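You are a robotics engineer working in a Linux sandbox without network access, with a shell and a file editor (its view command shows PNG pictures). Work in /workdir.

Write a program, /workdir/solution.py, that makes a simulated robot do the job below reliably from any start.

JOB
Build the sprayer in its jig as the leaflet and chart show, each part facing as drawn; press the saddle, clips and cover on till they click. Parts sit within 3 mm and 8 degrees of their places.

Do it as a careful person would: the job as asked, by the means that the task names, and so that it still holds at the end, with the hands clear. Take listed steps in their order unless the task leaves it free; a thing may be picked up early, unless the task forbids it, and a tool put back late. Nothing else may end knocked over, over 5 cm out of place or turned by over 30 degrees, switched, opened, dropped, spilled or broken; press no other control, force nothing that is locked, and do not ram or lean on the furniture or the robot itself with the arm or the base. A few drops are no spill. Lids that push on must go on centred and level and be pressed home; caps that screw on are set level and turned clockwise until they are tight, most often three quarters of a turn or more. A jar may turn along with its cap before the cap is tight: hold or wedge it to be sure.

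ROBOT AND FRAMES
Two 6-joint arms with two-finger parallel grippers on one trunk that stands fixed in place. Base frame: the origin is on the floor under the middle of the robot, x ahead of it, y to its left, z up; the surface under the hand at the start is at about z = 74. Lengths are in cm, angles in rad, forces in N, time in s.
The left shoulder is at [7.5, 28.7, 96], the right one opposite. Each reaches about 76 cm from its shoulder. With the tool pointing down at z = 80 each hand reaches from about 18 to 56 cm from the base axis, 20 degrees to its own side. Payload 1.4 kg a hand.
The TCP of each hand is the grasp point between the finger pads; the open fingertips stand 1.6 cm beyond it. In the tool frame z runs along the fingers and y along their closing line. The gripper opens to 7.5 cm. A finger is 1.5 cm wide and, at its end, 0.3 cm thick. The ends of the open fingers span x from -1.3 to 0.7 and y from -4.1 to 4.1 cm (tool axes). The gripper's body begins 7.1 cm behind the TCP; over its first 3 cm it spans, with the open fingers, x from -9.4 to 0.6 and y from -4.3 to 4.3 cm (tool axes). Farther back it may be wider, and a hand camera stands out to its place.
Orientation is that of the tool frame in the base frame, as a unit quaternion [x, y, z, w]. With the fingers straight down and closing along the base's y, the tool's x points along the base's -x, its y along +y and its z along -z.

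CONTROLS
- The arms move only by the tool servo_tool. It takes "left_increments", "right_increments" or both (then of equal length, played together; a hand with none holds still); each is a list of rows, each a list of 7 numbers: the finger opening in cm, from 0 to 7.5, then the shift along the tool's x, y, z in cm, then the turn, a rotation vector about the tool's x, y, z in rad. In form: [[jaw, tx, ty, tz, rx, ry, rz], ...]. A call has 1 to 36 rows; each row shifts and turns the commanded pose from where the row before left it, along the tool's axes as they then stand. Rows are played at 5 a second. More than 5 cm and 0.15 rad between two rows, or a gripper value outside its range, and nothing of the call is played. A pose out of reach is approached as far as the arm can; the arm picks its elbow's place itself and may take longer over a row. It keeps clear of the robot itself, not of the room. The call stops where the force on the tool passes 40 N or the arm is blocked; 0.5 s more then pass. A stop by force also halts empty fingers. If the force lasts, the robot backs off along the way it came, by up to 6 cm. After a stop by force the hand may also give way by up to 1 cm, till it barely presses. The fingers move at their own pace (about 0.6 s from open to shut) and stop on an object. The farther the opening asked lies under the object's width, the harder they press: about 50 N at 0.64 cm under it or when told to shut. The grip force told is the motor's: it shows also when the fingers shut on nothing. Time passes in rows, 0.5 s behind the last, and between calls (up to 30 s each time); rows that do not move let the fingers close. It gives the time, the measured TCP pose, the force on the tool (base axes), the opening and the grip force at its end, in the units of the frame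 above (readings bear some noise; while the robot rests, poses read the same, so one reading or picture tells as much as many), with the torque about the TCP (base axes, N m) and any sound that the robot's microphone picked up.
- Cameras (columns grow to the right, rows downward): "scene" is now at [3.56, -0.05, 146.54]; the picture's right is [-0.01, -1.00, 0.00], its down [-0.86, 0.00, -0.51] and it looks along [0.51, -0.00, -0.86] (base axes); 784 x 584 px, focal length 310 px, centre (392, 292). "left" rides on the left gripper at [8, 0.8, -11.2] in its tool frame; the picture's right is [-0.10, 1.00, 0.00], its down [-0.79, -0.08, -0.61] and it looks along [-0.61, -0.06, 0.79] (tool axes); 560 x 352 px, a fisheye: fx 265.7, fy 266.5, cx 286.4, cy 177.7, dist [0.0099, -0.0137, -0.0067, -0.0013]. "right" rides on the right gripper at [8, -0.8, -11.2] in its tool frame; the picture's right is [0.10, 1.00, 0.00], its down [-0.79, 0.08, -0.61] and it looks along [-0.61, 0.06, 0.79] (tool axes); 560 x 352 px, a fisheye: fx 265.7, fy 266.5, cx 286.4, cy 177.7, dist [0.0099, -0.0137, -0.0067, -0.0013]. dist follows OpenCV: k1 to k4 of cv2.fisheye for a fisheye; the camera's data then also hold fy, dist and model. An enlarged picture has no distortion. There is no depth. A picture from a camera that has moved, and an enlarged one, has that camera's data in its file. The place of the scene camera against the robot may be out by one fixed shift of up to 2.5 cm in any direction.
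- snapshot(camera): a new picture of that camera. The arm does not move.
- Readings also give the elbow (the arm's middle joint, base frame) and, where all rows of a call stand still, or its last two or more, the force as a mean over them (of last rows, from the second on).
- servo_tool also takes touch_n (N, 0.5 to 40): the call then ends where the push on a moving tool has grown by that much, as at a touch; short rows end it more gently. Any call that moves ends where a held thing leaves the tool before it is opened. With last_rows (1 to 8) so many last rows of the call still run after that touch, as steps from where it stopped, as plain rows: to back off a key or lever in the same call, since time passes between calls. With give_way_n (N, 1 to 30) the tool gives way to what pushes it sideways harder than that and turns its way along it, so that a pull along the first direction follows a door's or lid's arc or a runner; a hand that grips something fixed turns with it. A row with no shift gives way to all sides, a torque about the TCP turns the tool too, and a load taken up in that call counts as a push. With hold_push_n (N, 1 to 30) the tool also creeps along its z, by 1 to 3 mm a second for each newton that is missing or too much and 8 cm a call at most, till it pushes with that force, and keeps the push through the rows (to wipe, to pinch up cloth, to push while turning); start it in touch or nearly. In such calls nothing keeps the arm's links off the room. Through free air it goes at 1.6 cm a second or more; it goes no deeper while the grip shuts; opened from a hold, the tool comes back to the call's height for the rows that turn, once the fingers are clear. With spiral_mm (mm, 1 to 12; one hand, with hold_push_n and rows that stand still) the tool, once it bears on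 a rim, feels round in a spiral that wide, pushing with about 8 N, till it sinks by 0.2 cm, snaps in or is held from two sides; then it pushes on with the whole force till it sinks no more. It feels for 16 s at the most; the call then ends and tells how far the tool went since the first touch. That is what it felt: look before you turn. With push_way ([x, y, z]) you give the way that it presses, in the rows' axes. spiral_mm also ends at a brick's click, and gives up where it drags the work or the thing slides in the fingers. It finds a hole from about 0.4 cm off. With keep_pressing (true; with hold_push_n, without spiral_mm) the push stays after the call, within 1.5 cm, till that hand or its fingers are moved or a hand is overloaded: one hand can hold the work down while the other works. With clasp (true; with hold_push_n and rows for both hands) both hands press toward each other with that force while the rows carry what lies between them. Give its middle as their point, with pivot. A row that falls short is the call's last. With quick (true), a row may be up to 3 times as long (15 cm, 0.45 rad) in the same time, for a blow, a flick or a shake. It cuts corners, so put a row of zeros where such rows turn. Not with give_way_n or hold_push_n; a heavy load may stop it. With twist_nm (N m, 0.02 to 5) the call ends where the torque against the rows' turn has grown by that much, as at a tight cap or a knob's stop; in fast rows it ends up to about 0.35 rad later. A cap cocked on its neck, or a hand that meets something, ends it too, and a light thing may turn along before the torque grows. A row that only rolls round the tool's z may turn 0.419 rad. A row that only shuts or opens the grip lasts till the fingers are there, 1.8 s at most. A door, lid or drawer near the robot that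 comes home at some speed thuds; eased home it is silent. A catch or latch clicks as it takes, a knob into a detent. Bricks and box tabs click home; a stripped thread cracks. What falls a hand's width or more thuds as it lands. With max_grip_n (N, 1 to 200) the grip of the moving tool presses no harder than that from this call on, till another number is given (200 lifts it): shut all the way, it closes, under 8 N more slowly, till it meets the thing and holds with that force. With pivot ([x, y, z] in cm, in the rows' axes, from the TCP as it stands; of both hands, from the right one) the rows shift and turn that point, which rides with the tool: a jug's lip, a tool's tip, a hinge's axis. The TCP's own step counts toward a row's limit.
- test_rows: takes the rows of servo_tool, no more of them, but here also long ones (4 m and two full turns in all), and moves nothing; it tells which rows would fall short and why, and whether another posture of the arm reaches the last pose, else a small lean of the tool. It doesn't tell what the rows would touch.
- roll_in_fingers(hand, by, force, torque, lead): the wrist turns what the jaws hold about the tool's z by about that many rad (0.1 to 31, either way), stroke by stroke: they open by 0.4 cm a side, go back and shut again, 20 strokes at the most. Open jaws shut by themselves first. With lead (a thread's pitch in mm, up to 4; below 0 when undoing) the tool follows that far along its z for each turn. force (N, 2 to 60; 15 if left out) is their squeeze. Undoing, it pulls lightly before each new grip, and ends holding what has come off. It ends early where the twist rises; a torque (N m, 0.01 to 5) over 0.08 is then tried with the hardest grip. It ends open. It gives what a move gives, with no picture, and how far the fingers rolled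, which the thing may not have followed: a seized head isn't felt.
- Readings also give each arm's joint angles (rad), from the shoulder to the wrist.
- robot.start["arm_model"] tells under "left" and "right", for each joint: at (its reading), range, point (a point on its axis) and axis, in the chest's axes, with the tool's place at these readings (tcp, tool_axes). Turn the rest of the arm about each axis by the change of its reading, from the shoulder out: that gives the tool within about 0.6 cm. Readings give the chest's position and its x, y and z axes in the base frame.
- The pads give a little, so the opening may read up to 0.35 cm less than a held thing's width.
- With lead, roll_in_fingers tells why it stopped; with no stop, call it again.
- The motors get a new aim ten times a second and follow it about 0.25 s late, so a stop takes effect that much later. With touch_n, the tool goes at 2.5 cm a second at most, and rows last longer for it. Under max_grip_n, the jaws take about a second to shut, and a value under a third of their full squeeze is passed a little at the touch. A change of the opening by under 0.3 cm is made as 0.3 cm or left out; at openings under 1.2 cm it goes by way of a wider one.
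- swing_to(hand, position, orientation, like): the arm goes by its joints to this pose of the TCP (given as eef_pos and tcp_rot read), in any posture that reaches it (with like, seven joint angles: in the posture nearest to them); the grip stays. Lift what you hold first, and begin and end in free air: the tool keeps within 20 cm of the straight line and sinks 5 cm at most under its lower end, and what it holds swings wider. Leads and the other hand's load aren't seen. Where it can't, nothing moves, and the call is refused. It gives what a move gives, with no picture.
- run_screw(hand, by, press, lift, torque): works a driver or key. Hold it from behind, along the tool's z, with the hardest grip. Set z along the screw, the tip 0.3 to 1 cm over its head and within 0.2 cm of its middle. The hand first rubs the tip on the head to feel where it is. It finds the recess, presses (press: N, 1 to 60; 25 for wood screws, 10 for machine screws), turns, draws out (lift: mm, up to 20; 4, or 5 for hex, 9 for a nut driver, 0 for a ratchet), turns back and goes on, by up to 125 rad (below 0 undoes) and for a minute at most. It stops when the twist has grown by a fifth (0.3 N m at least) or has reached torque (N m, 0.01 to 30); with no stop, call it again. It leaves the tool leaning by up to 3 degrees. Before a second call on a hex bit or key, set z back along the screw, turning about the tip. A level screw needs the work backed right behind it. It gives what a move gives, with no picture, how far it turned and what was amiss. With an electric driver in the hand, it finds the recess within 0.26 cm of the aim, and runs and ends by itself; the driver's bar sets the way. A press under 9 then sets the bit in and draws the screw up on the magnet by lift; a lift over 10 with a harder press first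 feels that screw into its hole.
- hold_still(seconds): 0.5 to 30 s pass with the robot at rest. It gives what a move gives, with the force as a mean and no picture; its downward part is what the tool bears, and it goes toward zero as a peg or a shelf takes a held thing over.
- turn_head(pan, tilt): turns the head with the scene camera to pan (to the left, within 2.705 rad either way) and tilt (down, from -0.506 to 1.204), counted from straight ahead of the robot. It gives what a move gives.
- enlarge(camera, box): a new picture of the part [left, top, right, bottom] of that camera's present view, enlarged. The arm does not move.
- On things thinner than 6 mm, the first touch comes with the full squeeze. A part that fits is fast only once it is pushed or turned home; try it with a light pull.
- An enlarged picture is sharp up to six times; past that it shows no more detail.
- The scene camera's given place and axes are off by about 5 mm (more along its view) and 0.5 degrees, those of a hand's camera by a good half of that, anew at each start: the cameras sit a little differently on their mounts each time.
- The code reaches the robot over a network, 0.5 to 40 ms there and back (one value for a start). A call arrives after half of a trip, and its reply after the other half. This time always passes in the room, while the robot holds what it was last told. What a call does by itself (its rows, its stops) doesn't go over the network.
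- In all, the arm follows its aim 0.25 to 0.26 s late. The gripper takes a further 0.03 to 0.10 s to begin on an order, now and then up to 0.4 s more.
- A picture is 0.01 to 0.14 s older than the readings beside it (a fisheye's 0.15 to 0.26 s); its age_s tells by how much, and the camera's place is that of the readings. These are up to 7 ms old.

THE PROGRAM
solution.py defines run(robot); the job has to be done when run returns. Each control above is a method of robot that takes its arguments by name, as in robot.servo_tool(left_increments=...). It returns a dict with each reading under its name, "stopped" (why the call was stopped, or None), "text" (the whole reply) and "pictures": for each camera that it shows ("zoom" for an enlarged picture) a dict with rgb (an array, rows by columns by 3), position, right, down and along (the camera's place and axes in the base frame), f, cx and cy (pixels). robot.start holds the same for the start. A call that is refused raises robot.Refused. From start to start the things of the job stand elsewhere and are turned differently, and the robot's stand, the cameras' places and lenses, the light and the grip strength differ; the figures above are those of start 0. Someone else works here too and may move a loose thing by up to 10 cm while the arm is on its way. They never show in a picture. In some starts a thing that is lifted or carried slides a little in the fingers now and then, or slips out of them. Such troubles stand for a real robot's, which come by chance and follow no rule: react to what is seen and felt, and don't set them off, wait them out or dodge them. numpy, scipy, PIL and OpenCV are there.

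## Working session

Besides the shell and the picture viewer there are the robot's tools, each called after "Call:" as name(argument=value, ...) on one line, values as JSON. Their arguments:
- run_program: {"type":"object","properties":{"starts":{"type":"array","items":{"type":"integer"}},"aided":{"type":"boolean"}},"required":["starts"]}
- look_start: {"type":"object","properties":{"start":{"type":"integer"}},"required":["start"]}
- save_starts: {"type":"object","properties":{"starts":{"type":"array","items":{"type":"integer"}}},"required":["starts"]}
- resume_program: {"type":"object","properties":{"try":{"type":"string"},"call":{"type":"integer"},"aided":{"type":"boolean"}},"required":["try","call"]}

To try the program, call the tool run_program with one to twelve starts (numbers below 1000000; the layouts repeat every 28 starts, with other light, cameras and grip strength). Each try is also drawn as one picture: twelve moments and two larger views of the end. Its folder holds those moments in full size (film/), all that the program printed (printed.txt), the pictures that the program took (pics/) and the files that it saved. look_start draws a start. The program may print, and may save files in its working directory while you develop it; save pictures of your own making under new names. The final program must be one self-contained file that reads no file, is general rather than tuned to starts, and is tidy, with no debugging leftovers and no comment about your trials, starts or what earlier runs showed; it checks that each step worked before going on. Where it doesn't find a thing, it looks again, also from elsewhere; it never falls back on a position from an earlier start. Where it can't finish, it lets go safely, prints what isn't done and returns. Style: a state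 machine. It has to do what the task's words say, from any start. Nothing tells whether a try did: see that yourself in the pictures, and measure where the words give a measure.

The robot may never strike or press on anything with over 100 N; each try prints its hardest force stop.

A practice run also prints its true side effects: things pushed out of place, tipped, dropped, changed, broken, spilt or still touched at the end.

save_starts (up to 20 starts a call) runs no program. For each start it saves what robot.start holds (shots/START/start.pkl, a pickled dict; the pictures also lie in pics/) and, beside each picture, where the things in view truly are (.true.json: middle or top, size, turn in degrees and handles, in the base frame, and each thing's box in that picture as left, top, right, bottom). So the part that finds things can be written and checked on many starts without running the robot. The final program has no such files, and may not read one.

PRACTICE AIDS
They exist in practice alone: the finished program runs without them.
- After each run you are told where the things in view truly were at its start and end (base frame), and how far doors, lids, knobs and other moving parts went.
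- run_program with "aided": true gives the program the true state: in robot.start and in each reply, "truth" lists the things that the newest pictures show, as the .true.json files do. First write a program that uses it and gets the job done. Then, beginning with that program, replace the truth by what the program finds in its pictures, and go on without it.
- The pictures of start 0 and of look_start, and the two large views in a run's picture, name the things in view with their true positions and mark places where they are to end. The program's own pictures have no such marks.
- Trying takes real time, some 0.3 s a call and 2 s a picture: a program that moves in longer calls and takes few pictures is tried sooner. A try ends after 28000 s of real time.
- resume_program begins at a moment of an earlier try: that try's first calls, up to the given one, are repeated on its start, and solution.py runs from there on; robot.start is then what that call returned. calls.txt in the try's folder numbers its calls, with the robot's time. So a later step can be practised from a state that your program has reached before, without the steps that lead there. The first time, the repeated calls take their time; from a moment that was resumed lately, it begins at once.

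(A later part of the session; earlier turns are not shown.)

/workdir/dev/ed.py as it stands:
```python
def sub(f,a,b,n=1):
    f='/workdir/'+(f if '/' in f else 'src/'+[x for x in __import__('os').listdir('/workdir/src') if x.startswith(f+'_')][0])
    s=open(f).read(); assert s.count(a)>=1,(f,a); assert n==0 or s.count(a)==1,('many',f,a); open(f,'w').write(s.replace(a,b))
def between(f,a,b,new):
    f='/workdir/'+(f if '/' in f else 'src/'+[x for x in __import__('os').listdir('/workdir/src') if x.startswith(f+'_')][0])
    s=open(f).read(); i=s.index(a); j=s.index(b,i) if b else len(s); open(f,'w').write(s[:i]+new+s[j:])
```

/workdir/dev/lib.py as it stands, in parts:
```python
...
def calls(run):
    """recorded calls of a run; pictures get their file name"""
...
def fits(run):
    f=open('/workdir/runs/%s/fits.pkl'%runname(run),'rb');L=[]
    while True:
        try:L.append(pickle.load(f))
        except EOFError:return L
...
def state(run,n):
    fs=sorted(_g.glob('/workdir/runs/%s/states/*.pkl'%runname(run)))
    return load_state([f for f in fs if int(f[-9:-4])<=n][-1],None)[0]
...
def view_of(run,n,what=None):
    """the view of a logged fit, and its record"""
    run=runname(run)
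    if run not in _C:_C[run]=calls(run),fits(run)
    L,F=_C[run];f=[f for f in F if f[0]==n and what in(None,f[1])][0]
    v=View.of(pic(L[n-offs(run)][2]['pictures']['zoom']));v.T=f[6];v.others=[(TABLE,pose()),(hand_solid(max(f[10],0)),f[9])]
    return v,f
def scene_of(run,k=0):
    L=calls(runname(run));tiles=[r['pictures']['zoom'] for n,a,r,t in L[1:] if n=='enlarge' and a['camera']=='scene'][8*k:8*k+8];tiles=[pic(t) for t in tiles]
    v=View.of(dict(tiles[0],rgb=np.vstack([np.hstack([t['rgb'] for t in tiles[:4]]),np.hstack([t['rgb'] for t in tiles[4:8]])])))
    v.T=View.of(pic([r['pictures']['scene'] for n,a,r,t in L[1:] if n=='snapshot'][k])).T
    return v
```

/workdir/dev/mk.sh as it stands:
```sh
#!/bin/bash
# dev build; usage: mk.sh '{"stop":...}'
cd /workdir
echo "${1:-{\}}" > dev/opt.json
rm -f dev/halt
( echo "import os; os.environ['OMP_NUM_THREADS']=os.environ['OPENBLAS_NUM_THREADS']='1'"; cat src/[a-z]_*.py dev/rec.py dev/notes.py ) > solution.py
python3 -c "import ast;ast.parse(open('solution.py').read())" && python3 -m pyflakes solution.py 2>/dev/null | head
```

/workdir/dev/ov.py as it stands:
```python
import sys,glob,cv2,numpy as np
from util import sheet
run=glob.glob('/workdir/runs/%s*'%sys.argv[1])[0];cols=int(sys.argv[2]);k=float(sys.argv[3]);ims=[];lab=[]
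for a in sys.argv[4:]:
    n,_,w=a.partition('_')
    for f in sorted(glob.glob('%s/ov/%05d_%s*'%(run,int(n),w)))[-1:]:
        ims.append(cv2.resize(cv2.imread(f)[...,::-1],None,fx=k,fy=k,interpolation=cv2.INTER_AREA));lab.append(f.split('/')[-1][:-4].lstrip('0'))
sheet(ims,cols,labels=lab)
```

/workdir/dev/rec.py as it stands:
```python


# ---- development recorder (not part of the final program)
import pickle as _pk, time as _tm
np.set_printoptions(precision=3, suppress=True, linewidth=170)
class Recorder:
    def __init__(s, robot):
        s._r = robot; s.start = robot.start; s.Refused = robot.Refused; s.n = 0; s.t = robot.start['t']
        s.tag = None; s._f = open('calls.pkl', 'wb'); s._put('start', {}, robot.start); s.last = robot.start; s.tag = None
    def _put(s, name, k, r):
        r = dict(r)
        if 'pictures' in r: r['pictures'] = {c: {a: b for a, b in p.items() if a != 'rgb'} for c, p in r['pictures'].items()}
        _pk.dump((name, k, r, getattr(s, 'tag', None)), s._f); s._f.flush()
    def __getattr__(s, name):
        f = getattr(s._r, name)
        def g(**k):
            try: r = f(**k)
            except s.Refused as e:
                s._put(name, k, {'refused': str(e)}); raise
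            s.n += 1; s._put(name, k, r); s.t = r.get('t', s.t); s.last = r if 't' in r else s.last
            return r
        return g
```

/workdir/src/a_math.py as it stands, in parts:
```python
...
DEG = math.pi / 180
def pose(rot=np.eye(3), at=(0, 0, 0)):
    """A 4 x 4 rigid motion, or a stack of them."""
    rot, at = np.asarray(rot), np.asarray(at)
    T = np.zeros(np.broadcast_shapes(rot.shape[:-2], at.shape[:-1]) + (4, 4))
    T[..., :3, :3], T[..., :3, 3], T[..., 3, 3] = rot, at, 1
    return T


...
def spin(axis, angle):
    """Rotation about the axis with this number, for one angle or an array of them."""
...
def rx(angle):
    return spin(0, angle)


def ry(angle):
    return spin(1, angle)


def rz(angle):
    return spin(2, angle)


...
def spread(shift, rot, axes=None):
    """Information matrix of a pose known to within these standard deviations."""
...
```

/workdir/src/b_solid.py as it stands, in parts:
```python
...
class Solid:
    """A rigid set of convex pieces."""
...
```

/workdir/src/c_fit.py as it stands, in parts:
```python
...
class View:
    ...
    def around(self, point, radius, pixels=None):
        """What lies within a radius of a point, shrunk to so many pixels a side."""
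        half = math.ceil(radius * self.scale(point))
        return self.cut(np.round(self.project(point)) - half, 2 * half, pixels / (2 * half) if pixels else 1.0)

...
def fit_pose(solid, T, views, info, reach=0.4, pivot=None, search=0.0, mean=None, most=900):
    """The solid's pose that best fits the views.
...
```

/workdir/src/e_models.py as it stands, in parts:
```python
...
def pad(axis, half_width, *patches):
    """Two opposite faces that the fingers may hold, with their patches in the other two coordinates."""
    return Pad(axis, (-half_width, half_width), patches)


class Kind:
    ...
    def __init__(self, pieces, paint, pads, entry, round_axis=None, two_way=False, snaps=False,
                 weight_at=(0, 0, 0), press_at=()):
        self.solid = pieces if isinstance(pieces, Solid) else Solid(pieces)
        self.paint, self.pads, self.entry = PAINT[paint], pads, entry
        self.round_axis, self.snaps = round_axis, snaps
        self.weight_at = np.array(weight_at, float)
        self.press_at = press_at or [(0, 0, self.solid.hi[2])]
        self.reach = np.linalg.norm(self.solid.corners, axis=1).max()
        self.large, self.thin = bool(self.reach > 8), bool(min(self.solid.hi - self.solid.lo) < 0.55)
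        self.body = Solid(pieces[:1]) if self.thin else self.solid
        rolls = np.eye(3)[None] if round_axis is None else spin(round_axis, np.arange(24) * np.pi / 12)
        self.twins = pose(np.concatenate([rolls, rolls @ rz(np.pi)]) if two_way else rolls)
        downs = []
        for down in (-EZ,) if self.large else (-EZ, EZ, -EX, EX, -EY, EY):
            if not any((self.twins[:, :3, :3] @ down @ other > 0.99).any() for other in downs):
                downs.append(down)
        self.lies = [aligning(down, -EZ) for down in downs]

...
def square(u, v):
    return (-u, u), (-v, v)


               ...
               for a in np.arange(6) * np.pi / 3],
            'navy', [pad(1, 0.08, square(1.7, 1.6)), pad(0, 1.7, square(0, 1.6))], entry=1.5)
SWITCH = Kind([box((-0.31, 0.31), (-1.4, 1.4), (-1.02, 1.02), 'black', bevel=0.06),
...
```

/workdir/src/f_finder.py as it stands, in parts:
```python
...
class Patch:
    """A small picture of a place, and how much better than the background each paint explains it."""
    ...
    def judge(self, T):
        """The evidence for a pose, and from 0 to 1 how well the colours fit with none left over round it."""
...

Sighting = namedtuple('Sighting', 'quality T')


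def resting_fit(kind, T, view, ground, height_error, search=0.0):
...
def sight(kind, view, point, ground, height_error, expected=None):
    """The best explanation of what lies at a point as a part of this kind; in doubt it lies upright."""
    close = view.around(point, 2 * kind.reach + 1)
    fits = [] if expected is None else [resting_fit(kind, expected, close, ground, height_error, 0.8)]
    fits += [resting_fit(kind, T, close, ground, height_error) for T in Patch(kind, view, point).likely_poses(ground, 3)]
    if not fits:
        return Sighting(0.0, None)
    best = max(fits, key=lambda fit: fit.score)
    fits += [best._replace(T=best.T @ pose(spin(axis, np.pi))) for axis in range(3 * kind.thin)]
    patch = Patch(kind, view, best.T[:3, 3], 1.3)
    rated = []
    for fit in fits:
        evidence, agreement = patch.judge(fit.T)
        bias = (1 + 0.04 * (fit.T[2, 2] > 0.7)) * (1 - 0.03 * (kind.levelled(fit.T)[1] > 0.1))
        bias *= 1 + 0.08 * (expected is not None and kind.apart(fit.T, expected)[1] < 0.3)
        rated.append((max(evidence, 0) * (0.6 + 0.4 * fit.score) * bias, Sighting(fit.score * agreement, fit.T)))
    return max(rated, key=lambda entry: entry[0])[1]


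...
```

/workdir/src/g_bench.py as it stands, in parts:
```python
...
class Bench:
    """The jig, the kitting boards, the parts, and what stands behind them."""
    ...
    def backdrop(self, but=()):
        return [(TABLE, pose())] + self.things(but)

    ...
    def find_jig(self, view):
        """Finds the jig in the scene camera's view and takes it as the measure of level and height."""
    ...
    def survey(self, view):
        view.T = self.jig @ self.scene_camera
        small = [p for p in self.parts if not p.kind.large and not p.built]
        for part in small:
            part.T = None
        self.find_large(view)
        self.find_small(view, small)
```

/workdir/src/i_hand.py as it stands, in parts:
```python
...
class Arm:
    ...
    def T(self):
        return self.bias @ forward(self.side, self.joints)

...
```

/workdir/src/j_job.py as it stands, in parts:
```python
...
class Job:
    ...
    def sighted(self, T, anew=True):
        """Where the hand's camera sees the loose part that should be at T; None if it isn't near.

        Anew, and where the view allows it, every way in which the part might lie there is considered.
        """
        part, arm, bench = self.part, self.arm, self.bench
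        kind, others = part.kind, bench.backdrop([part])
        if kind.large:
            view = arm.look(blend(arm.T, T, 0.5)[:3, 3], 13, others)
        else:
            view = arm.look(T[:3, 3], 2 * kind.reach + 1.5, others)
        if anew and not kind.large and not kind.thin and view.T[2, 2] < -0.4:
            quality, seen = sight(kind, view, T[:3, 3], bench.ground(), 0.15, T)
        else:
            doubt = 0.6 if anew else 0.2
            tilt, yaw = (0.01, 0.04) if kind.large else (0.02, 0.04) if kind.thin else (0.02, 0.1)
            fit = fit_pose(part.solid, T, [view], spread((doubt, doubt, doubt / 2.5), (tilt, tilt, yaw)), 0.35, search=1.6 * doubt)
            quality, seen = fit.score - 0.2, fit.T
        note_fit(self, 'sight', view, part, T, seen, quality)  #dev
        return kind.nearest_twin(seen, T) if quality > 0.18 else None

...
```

View /workdir/start0/pics/000_scene.png

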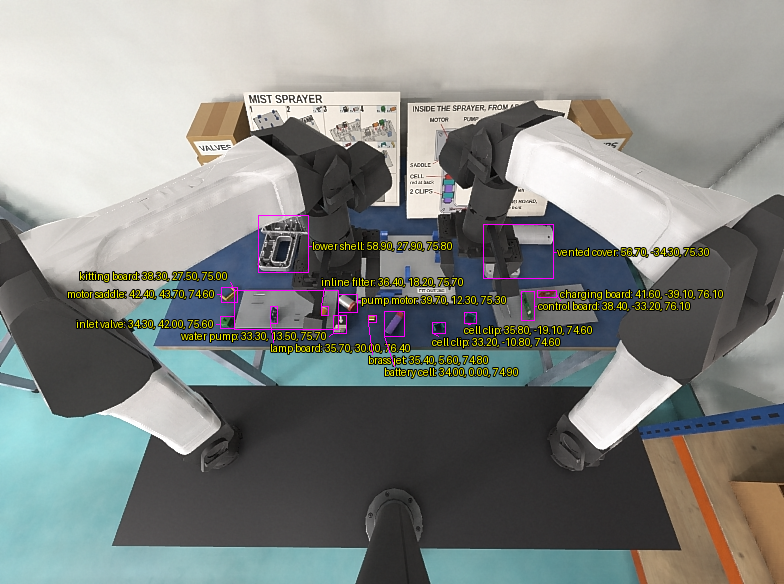

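```bash
cd /workdir/dev; python3 - <<'E'
from ed import *
sub('e',"self.body = Solid(pieces[:1]) if self.thin else self.solid","self.body = Solid(pieces[:solid_pieces]) if solid_pieces else self.solid")
sub('e',"weight_at=(0, 0, 0), press_at=()):","weight_at=(0, 0, 0), press_at=(), solid_pieces=0):")
sub('e',"pad(0, 1.7, square(0, 1.6))], entry=1.5)","pad(0, 1.7, square(0, 1.6))], entry=1.5, solid_pieces=1)")
E
cat > t_face.py <<'E'
import sys
from lib import *
for run in sys.argv[1:]:
    try: v=scene_of(run)
    except Exception as e: print(run,'ERR',e);continue
    b=Bench();t=time.time();b.find_jig(v);b.survey(v)
    print(run,'missing',[p.name for p in b.parts if p.T is None],'%.0fs'%(time.time()-t))
    for i in (6,9,10):
        p=b.parts[i]
        if p.T is None: continue
        close=v.around(p.T[:3,3],2*p.kind.reach+1);close.others=b.backdrop([p])
        v.others=close.others
        pa=Patch(p.kind,v,p.T[:3,3],1.3);out=[]
        for F in [pose()]+[pose(spin(a,np.pi)) for a in range(3)]:
            f=fit_pose(p.solid,p.T@F,[close],spread(.1,.02),.2)
            out.append('%.0f/%.2f/%.0f'%(pa.judge(f.T)[0],f.score,f.count))
        print('  ',p.name,p.T[:3,3].round(1),'yaw %.0f up %.2f'%(math.atan2(p.T[1,0],p.T[0,0])/DEG,p.T[2,2]),out)
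E
python3 t_face.py 014 009_start28 009_start29 009_start30 009_start31 009_start32 009_start33
```

```text
014 missing [] 21s
   lamp board [36.7 29.8 76.4] yaw -1 up 1.00 ['1003/0.60/97', '832/0.82/53', '1001/0.60/99', '831/0.83/52']
   charging board [ 42.1 -39.8  76.1] yaw 5 up 1.00 ['1600/0.77/80', '1467/0.61/74', '1577/0.89/51', '1589/0.91/56']
   control board [ 38.7 -34.1  76.1] yaw 5 up 1.00 ['1210/0.82/144', '1026/0.95/94', '885/0.62/145', '1026/0.95/94']
009_start28 ERR list index out of range
009_start29 ERR list index out of range
009_start30 ERR list index out of range
009_start31 ERR list index out of range
009_start32 ERR list index out of range
009_start33 ERR list index out of range
```

```bash
cd /workdir/dev; sed -i 's/    try: v=scene_of(run)/    try: v=mosaic_view(run)[0] if run.startswith("009") else scene_of(run)/' t_face.py; python3 t_face.py 009_start28 009_start29 009_start30 009_start31 009_start32 009_start33; python3 ov.py 021 2 1 381_sight 383_sight 387_held 389_held
```

```text
009_start28 ERR list index out of range
009_start29 ERR list index out of range
009_start30 ERR list index out of range
009_start31 ERR list index out of range
009_start32 ERR list index out of range
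009_start33 ERR list index out of range
```

```bash
cd /workdir/dev; cat t_find.py | head -30; python3 - <<'E'
from lib import *
for r in ('009_start28','010_start28','011_start29','011_start31'):
    L=calls(r);print(r,[(n,t) for n,k,x,t in L[:14]])
E
```

```text
import sys;sys.path.insert(0,'/workdir/dev')
from lib import *
def compare(b,truth,v=None):
    ims=[];D=[];out=[]
    for p in b.parts:
        tr=[x for x in truth if x['name'] in p.name]
        if p.T is None or not tr: out.append((p.name,None,'' if tr else 'no truth'));continue
        c=p.middle();x=min(tr,key=lambda x:norm(c-x['centre']));D.append(c-x['centre'])
        R=p.T[:3,:3];yaw=math.atan2(R[1,0],R[0,0])/DEG-90;tilt=math.acos(np.clip(R[2,2],-1,1))/DEG
        if p.kind.round_axis is None:
            dy=(yaw-x['yaw']+180)%360-180
            if len(p.kind.twins)==2: dy=(dy+90)%180-90
            bad=abs(tilt-x['tilt'])>6 or (abs(dy)>6 and x['tilt']<60)
        else:
            a=R[:,p.kind.round_axis];yaw=math.atan2(a[1],a[0])/DEG-(180 if p.kind.round_axis else 90);dy=(yaw-x['yaw']+180)%360-180
            if len(p.kind.twins)==48: dy=(dy+90)%180-90
            bad=abs(dy)>6
        out.append((p.name,D[-1],'dyaw %.0f tilt %.0f/%d'%(dy,tilt,x['tilt']) if bad else ''))
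    m=np.median(D,0);print('  offset',m,end=' ')
    for n,d,s in out:
        if d is None or s or norm(d-m)>.6: print('|',n,None if d is None else (d-m).round(1),s,end=' ')
    print()
if __name__=='__main__':
  for run in sys.argv[1:]:
    v,truth=mosaic_view(run);b=Bench();t=time.time();b.find_jig(v);b.survey(v);print(run,round(time.time()-t),end='')
    pickle.dump((b.jig,b.boards,b.top,b.walls,[p.T for p in b.parts]),open('/tmp/bench_%s.pkl'%run.split('start')[1],'wb'))
    compare(b,truth)Traceback (most recent call last):
  File "<stdin>", line 3, in <module>
  File "/workdir/dev/lib.py", line 63, in calls
    if L[0][2]['t']>0: fs=fs[len(fs)-sum(len(r.get('pictures',{})) for _,_,r,_ in L[1:]):]
       ~^^^
IndexError: list index out of range
```

View /tmp/a.png

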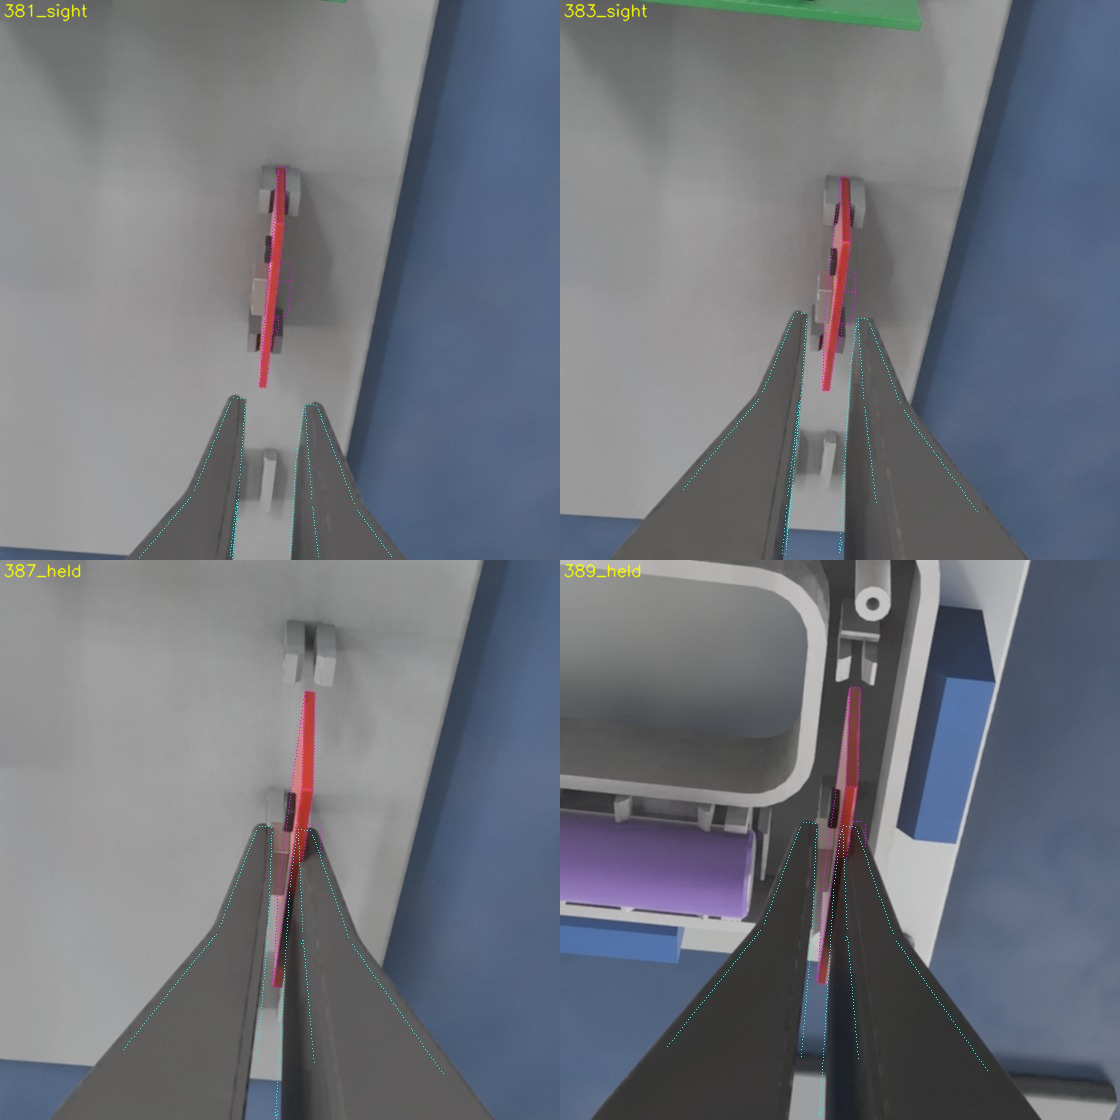

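```bash
cd /workdir/dev; sed -i 's/run.startswith("009")/run[:3] in ("010","011")/' t_face.py; python3 t_face.py 010_start28 011_start29 011_start31; cat > t.py <<'E'
from lib import *
for run in ('021','020','019','018'):
  try:F=fits(run)
  except: continue
  for f in F:
    if f[1] in('sight',) and 'board' in f[2]:
        v,_=view_of(run,f[0],f[1]);job=state(run,f[0]);p=job.part;v.others=job.bench.backdrop([p])+v.others[-1:]
        out=[]
        for Fl in [pose()]+[pose(spin(a,np.pi)) for a in range(3)]:
            g=fit_pose(p.solid,f[4]@Fl,[v],spread(.2,(.02,.02,.04)),.3,search=.3)
            out.append('%.2f/%.0f=%.0f j%.0f'%(g.score,g.count,g.count*(g.score-.35),Patch(p.kind,v,g.T[:3,3],1.3).judge(g.T)[0]))
        print(run,f[0],f[2],out)
E
python3 t.py
```

```text
010_start28 missing [] 19s
   lamp board [36.3 30.2 76.4] yaw 0 up 1.00 ['912/0.80/100', '572/0.88/53', '913/0.81/102', '572/0.86/53']
   charging board [ 42.7 -39.5  76.1] yaw 6 up 1.00 ['1533/0.86/81', '1369/0.68/75', '1443/0.96/51', '1448/0.96/55']
   control board [ 39.2 -33.8  76.1] yaw 6 up 1.00 ['1236/0.82/143', '1045/0.95/95', '913/0.62/144', '1044/0.95/94']
011_start29 missing [] 18s
   lamp board [35.8 36.2 76.4] yaw 0 up 1.00 ['1383/0.86/109', '1013/0.87/56', '1383/0.85/108', '993/0.84/54']
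   charging board [ 42.7 -31.2  76.1] yaw 2 up 1.00 ['1660/0.87/78', '1463/0.66/76', '1554/0.96/53', '1551/0.97/57']
   control board [ 39.6 -25.3  76.1] yaw 3 up 1.00 ['739/0.84/138', '565/0.97/89', '536/0.66/130', '558/0.97/94']
011_start31 missing [] 17s
   lamp board [28.6 30.4 76.4] yaw 3 up 1.00 ['1090/0.85/107', '722/0.90/58', '1089/0.87/106', '722/0.90/58']
   charging board [ 36.6 -37.5  76.1] yaw -0 up 1.00 ['1591/0.88/86', '1420/0.67/81', '1472/0.96/56', '1468/0.97/61']
   control board [ 33.8 -31.4  76.1] yaw -0 up 1.00 ['1099/0.83/149', '918/0.97/97', '812/0.65/142', '915/0.97/102']
021 237 lamp board ['0.02/62=-20 j-3141', '0.01/65=-22 j-3288', '0.02/62=-20 j-3139', '0.01/64=-22 j-3288']
021 239 lamp board ['0.02/39=-13 j-2868', '0.05/42=-12 j-3072', '0.03/40=-13 j-2881', '0.06/39=-11 j-3022']
021 267 lamp board ['0.76/144=58 j446', '0.44/179=16 j405', '0.75/144=58 j439', '0.43/183=14 j405']
021 270 lamp board ['0.71/172=62 j261', '0.58/131=30 j233', '0.71/172=62 j263', '0.57/152=34 j257']
021 272 lamp board ['0.60/174=43 j193', '0.49/139=20 j156', '0.59/174=42 j192', '0.49/138=19 j156']
021 381 charging board ['0.00/211=-73 j-2494', '0.00/213=-74 j-2492', '0.00/212=-73 j-2491', '0.00/212=-73 j-2491']
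021 383 charging board ['0.00/199=-69 j-2472', '0.00/199=-69 j-2483', '0.01/201=-69 j-2484', '0.01/202=-70 j-2484']
019 237 lamp board ['0.01/63=-22 j-3274', '0.01/63=-21 j-3061', '0.01/64=-22 j-3279', '0.01/63=-22 j-3058']
019 239 lamp board ['0.09/19=-5 j-2742', '0.02/18=-6 j-2743', '0.12/22=-5 j-2756', '0.02/18=-6 j-2741']
019 270 lamp board ['0.62/137=37 j201', '0.81/122=56 j206', '0.62/121=32 j169', '0.82/123=58 j207']
019 273 lamp board ['0.45/175=18 j137', '0.67/124=40 j104', '0.46/178=19 j137', '0.76/117=48 j84']
019 275 lamp board ['0.61/148=39 j133', '0.51/116=19 j-32', '0.60/148=36 j130', '0.51/115=19 j-36']
```

```bash
cd /workdir/dev; sed -i 's/p=job.part;/p=[p for p in job.bench.parts if p.name==f[2]][0];/' t.py; python3 t.py; python3 ov.py 019 3 .75 237_sight 270_sight 273_sight
```

```text
021 237 lamp board ['0.68/118=39 j378', '0.43/172=14 j379', '0.68/116=38 j378', '0.43/171=14 j379']
021 239 lamp board ['0.72/122=45 j336', '0.48/177=24 j340', '0.71/119=43 j335', '0.49/175=24 j342']
021 267 lamp board ['0.76/144=58 j446', '0.44/179=16 j405', '0.75/144=58 j439', '0.43/183=14 j405']
021 270 lamp board ['0.71/172=62 j261', '0.58/131=30 j233', '0.71/172=62 j263', '0.57/152=34 j257']
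021 272 lamp board ['0.60/174=43 j193', '0.49/139=20 j156', '0.59/174=42 j192', '0.49/138=19 j156']
021 381 charging board ['0.54/148=29 j456', '0.55/152=30 j428', '0.59/156=37 j447', '0.72/173=64 j455']
021 383 charging board ['0.51/133=21 j467', '0.52/132=23 j441', '0.54/150=28 j475', '0.70/155=54 j467']
019 237 lamp board ['0.43/163=14 j379', '0.73/113=43 j390', '0.43/164=13 j374', '0.72/113=42 j390']
019 239 lamp board ['0.46/168=18 j376', '0.68/117=38 j364', '0.45/166=17 j375', '0.68/117=39 j364']
019 270 lamp board ['0.62/137=37 j201', '0.81/122=56 j206', '0.62/121=32 j169', '0.82/123=58 j207']
019 273 lamp board ['0.45/175=18 j137', '0.67/124=40 j104', '0.46/178=19 j137', '0.76/117=48 j84']
019 275 lamp board ['0.61/148=39 j133', '0.51/116=19 j-32', '0.60/148=36 j130', '0.51/115=19 j-36']
```

```bash
cd /workdir/dev; python3 - <<'E'
from ed import *
sub('j',"""            fit = fit_pose(part.solid, T, [view], spread((doubt, doubt, doubt / 2.5), (tilt, tilt, yaw)), 0.35, search=1.6 * doubt)
""","""            info = spread((doubt, doubt, doubt / 2.5), (tilt, tilt, yaw))
            fits = [fit_pose(part.solid, T @ flip, [view], info, 0.35, search=1.6 * doubt)
                    for flip in FLIPS[:4 if anew and kind.thin else 1]]
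            fit = fits[np.argmax([bias * fit.count * (fit.score - 0.35) for bias, fit in zip((1.3, 1.1, 1, 1), fits)])]
""")
sub('f',"""    fits += [best._replace(T=best.T @ pose(spin(axis, np.pi))) for axis in range(3 * kind.thin)]""","""    fits += [best._replace(T=best.T @ flip) for flip in FLIPS[1:] if kind.thin]""")
sub('f',"""Sighting = namedtuple('Sighting', 'quality T')
""","""Sighting = namedtuple('Sighting', 'quality T')
FLIPS = pose([np.eye(3), rz(np.pi), rx(np.pi), ry(np.pi)])
""")
E
./mk.sh '{"resume":["021_start0",378],"state":"choose"}'
```

```text
(no output)
```

Call:
resume_program(try="021_start0", call=378, aided=true)

```text
start 0: the program crashed; ended at 1143 s after 409 calls; force stops 0; side effects: none; picture: runs/022_start0/film.png
truly, at the start (base frame, cm): lower shell middle [58.9, 27.9, 75.8], turned -93.0 degrees; pump motor middle [39.7, 12.3, 75.3], turned 53.0 degrees; water pump middle [33.3, 13.5, 75.7], turned -171.0 degrees; inline filter middle [36.4, 18.2, 75.7], turned -15.0 degrees; inlet valve middle [34.3, 42.0, 75.6], turned -11.0 degrees; lamp board middle [35.7, 30.0, 76.4], turned -90.0 degrees; brass jet middle [35.4, 5.6, 74.8], turned -95.0 degrees; battery cell middle [34.0, 0.0, 74.9], turned -122.0 degrees; control board middle [38.4, -33.2, 76.1], turned -84.0 degrees; charging board middle [41.6, -39.1, 76.1], turned -84.0 degrees; trigger switch middle [57.8, -20.0, 75.1], turned -51.0 degrees; motor saddle middle [42.4, 43.7, 74.6], turned -127.0 degrees; cell clip middle [35.8, -19.1, 74.6], turned 64.0 degrees; cell clip middle [33.2, -10.8, 74.6], turned 110.0 degrees; vented cover middle [56.7, -34.3, 75.3], turned -92.0 degrees; kitting board middle [38.3, 27.5, 75.0], turned -90.0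 degrees
truly, at the end (base frame, cm): lower shell middle [50.9, -3.1, 77.3], turned -91.0 degrees; pump motor middle [56.9, 3.2, 78.0], turned -91.0 degrees; water pump middle [56.8, -1.3, 78.1], turned -91.0 degrees; inline filter middle [56.8, -5.5, 78.0], turned -91.0 degrees; inlet valve middle [56.0, -9.1, 78.2], turned -91.0 degrees; lamp board middle [56.8, -11.1, 78.1], turned -91.0 degrees; brass jet middle [56.7, -12.8, 77.9], turned -73.0 degrees; battery cell middle [47.7, 4.4, 78.2], turned -91.0 degrees; control board middle [47.8, -2.1, 78.0], turned -91.0 degrees; charging board middle [42.7, 1.8, 78.0], turned -91.0 degrees; trigger switch middle [53.1, 0.8, 78.3], turned -91.0 degrees; motor saddle middle [42.4, 43.7, 74.6], turned -127.0 degrees; cell clip middle [49.2, 4.4, 78.5], turned 89.0 degrees; cell clip middle [47.0, 0.8, 75.6], turned 80.0 degrees; vented cover middle [56.7, -34.3, 75.3], turned -92.0 degrees; kitting board middle [38.3, 27.5, 75.0], turned -90.0 degrees
Traceback (most recent call last):
  File "solution.py", line 2318, in run
    if resumed(robot): return  #dev
       ~~~~~~~^^^^^^^
  File "solution.py", line 2390, in resumed
    job.run(getattr(job, _OPT.get('state') or state))
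    ~~~~~~~^^^^^^^^^^^^^^^^^^^^^^^^^^^^^^^^^^^^^^^^^^
  File "solution.py", line 1973, in run
    state = state()
  File "solution.py", line 2286, in press
    side, tool = plan_press(point, bench.relief())
    ^^^^^^^^^^
TypeError: cannot unpack non-iterable NoneType object
```

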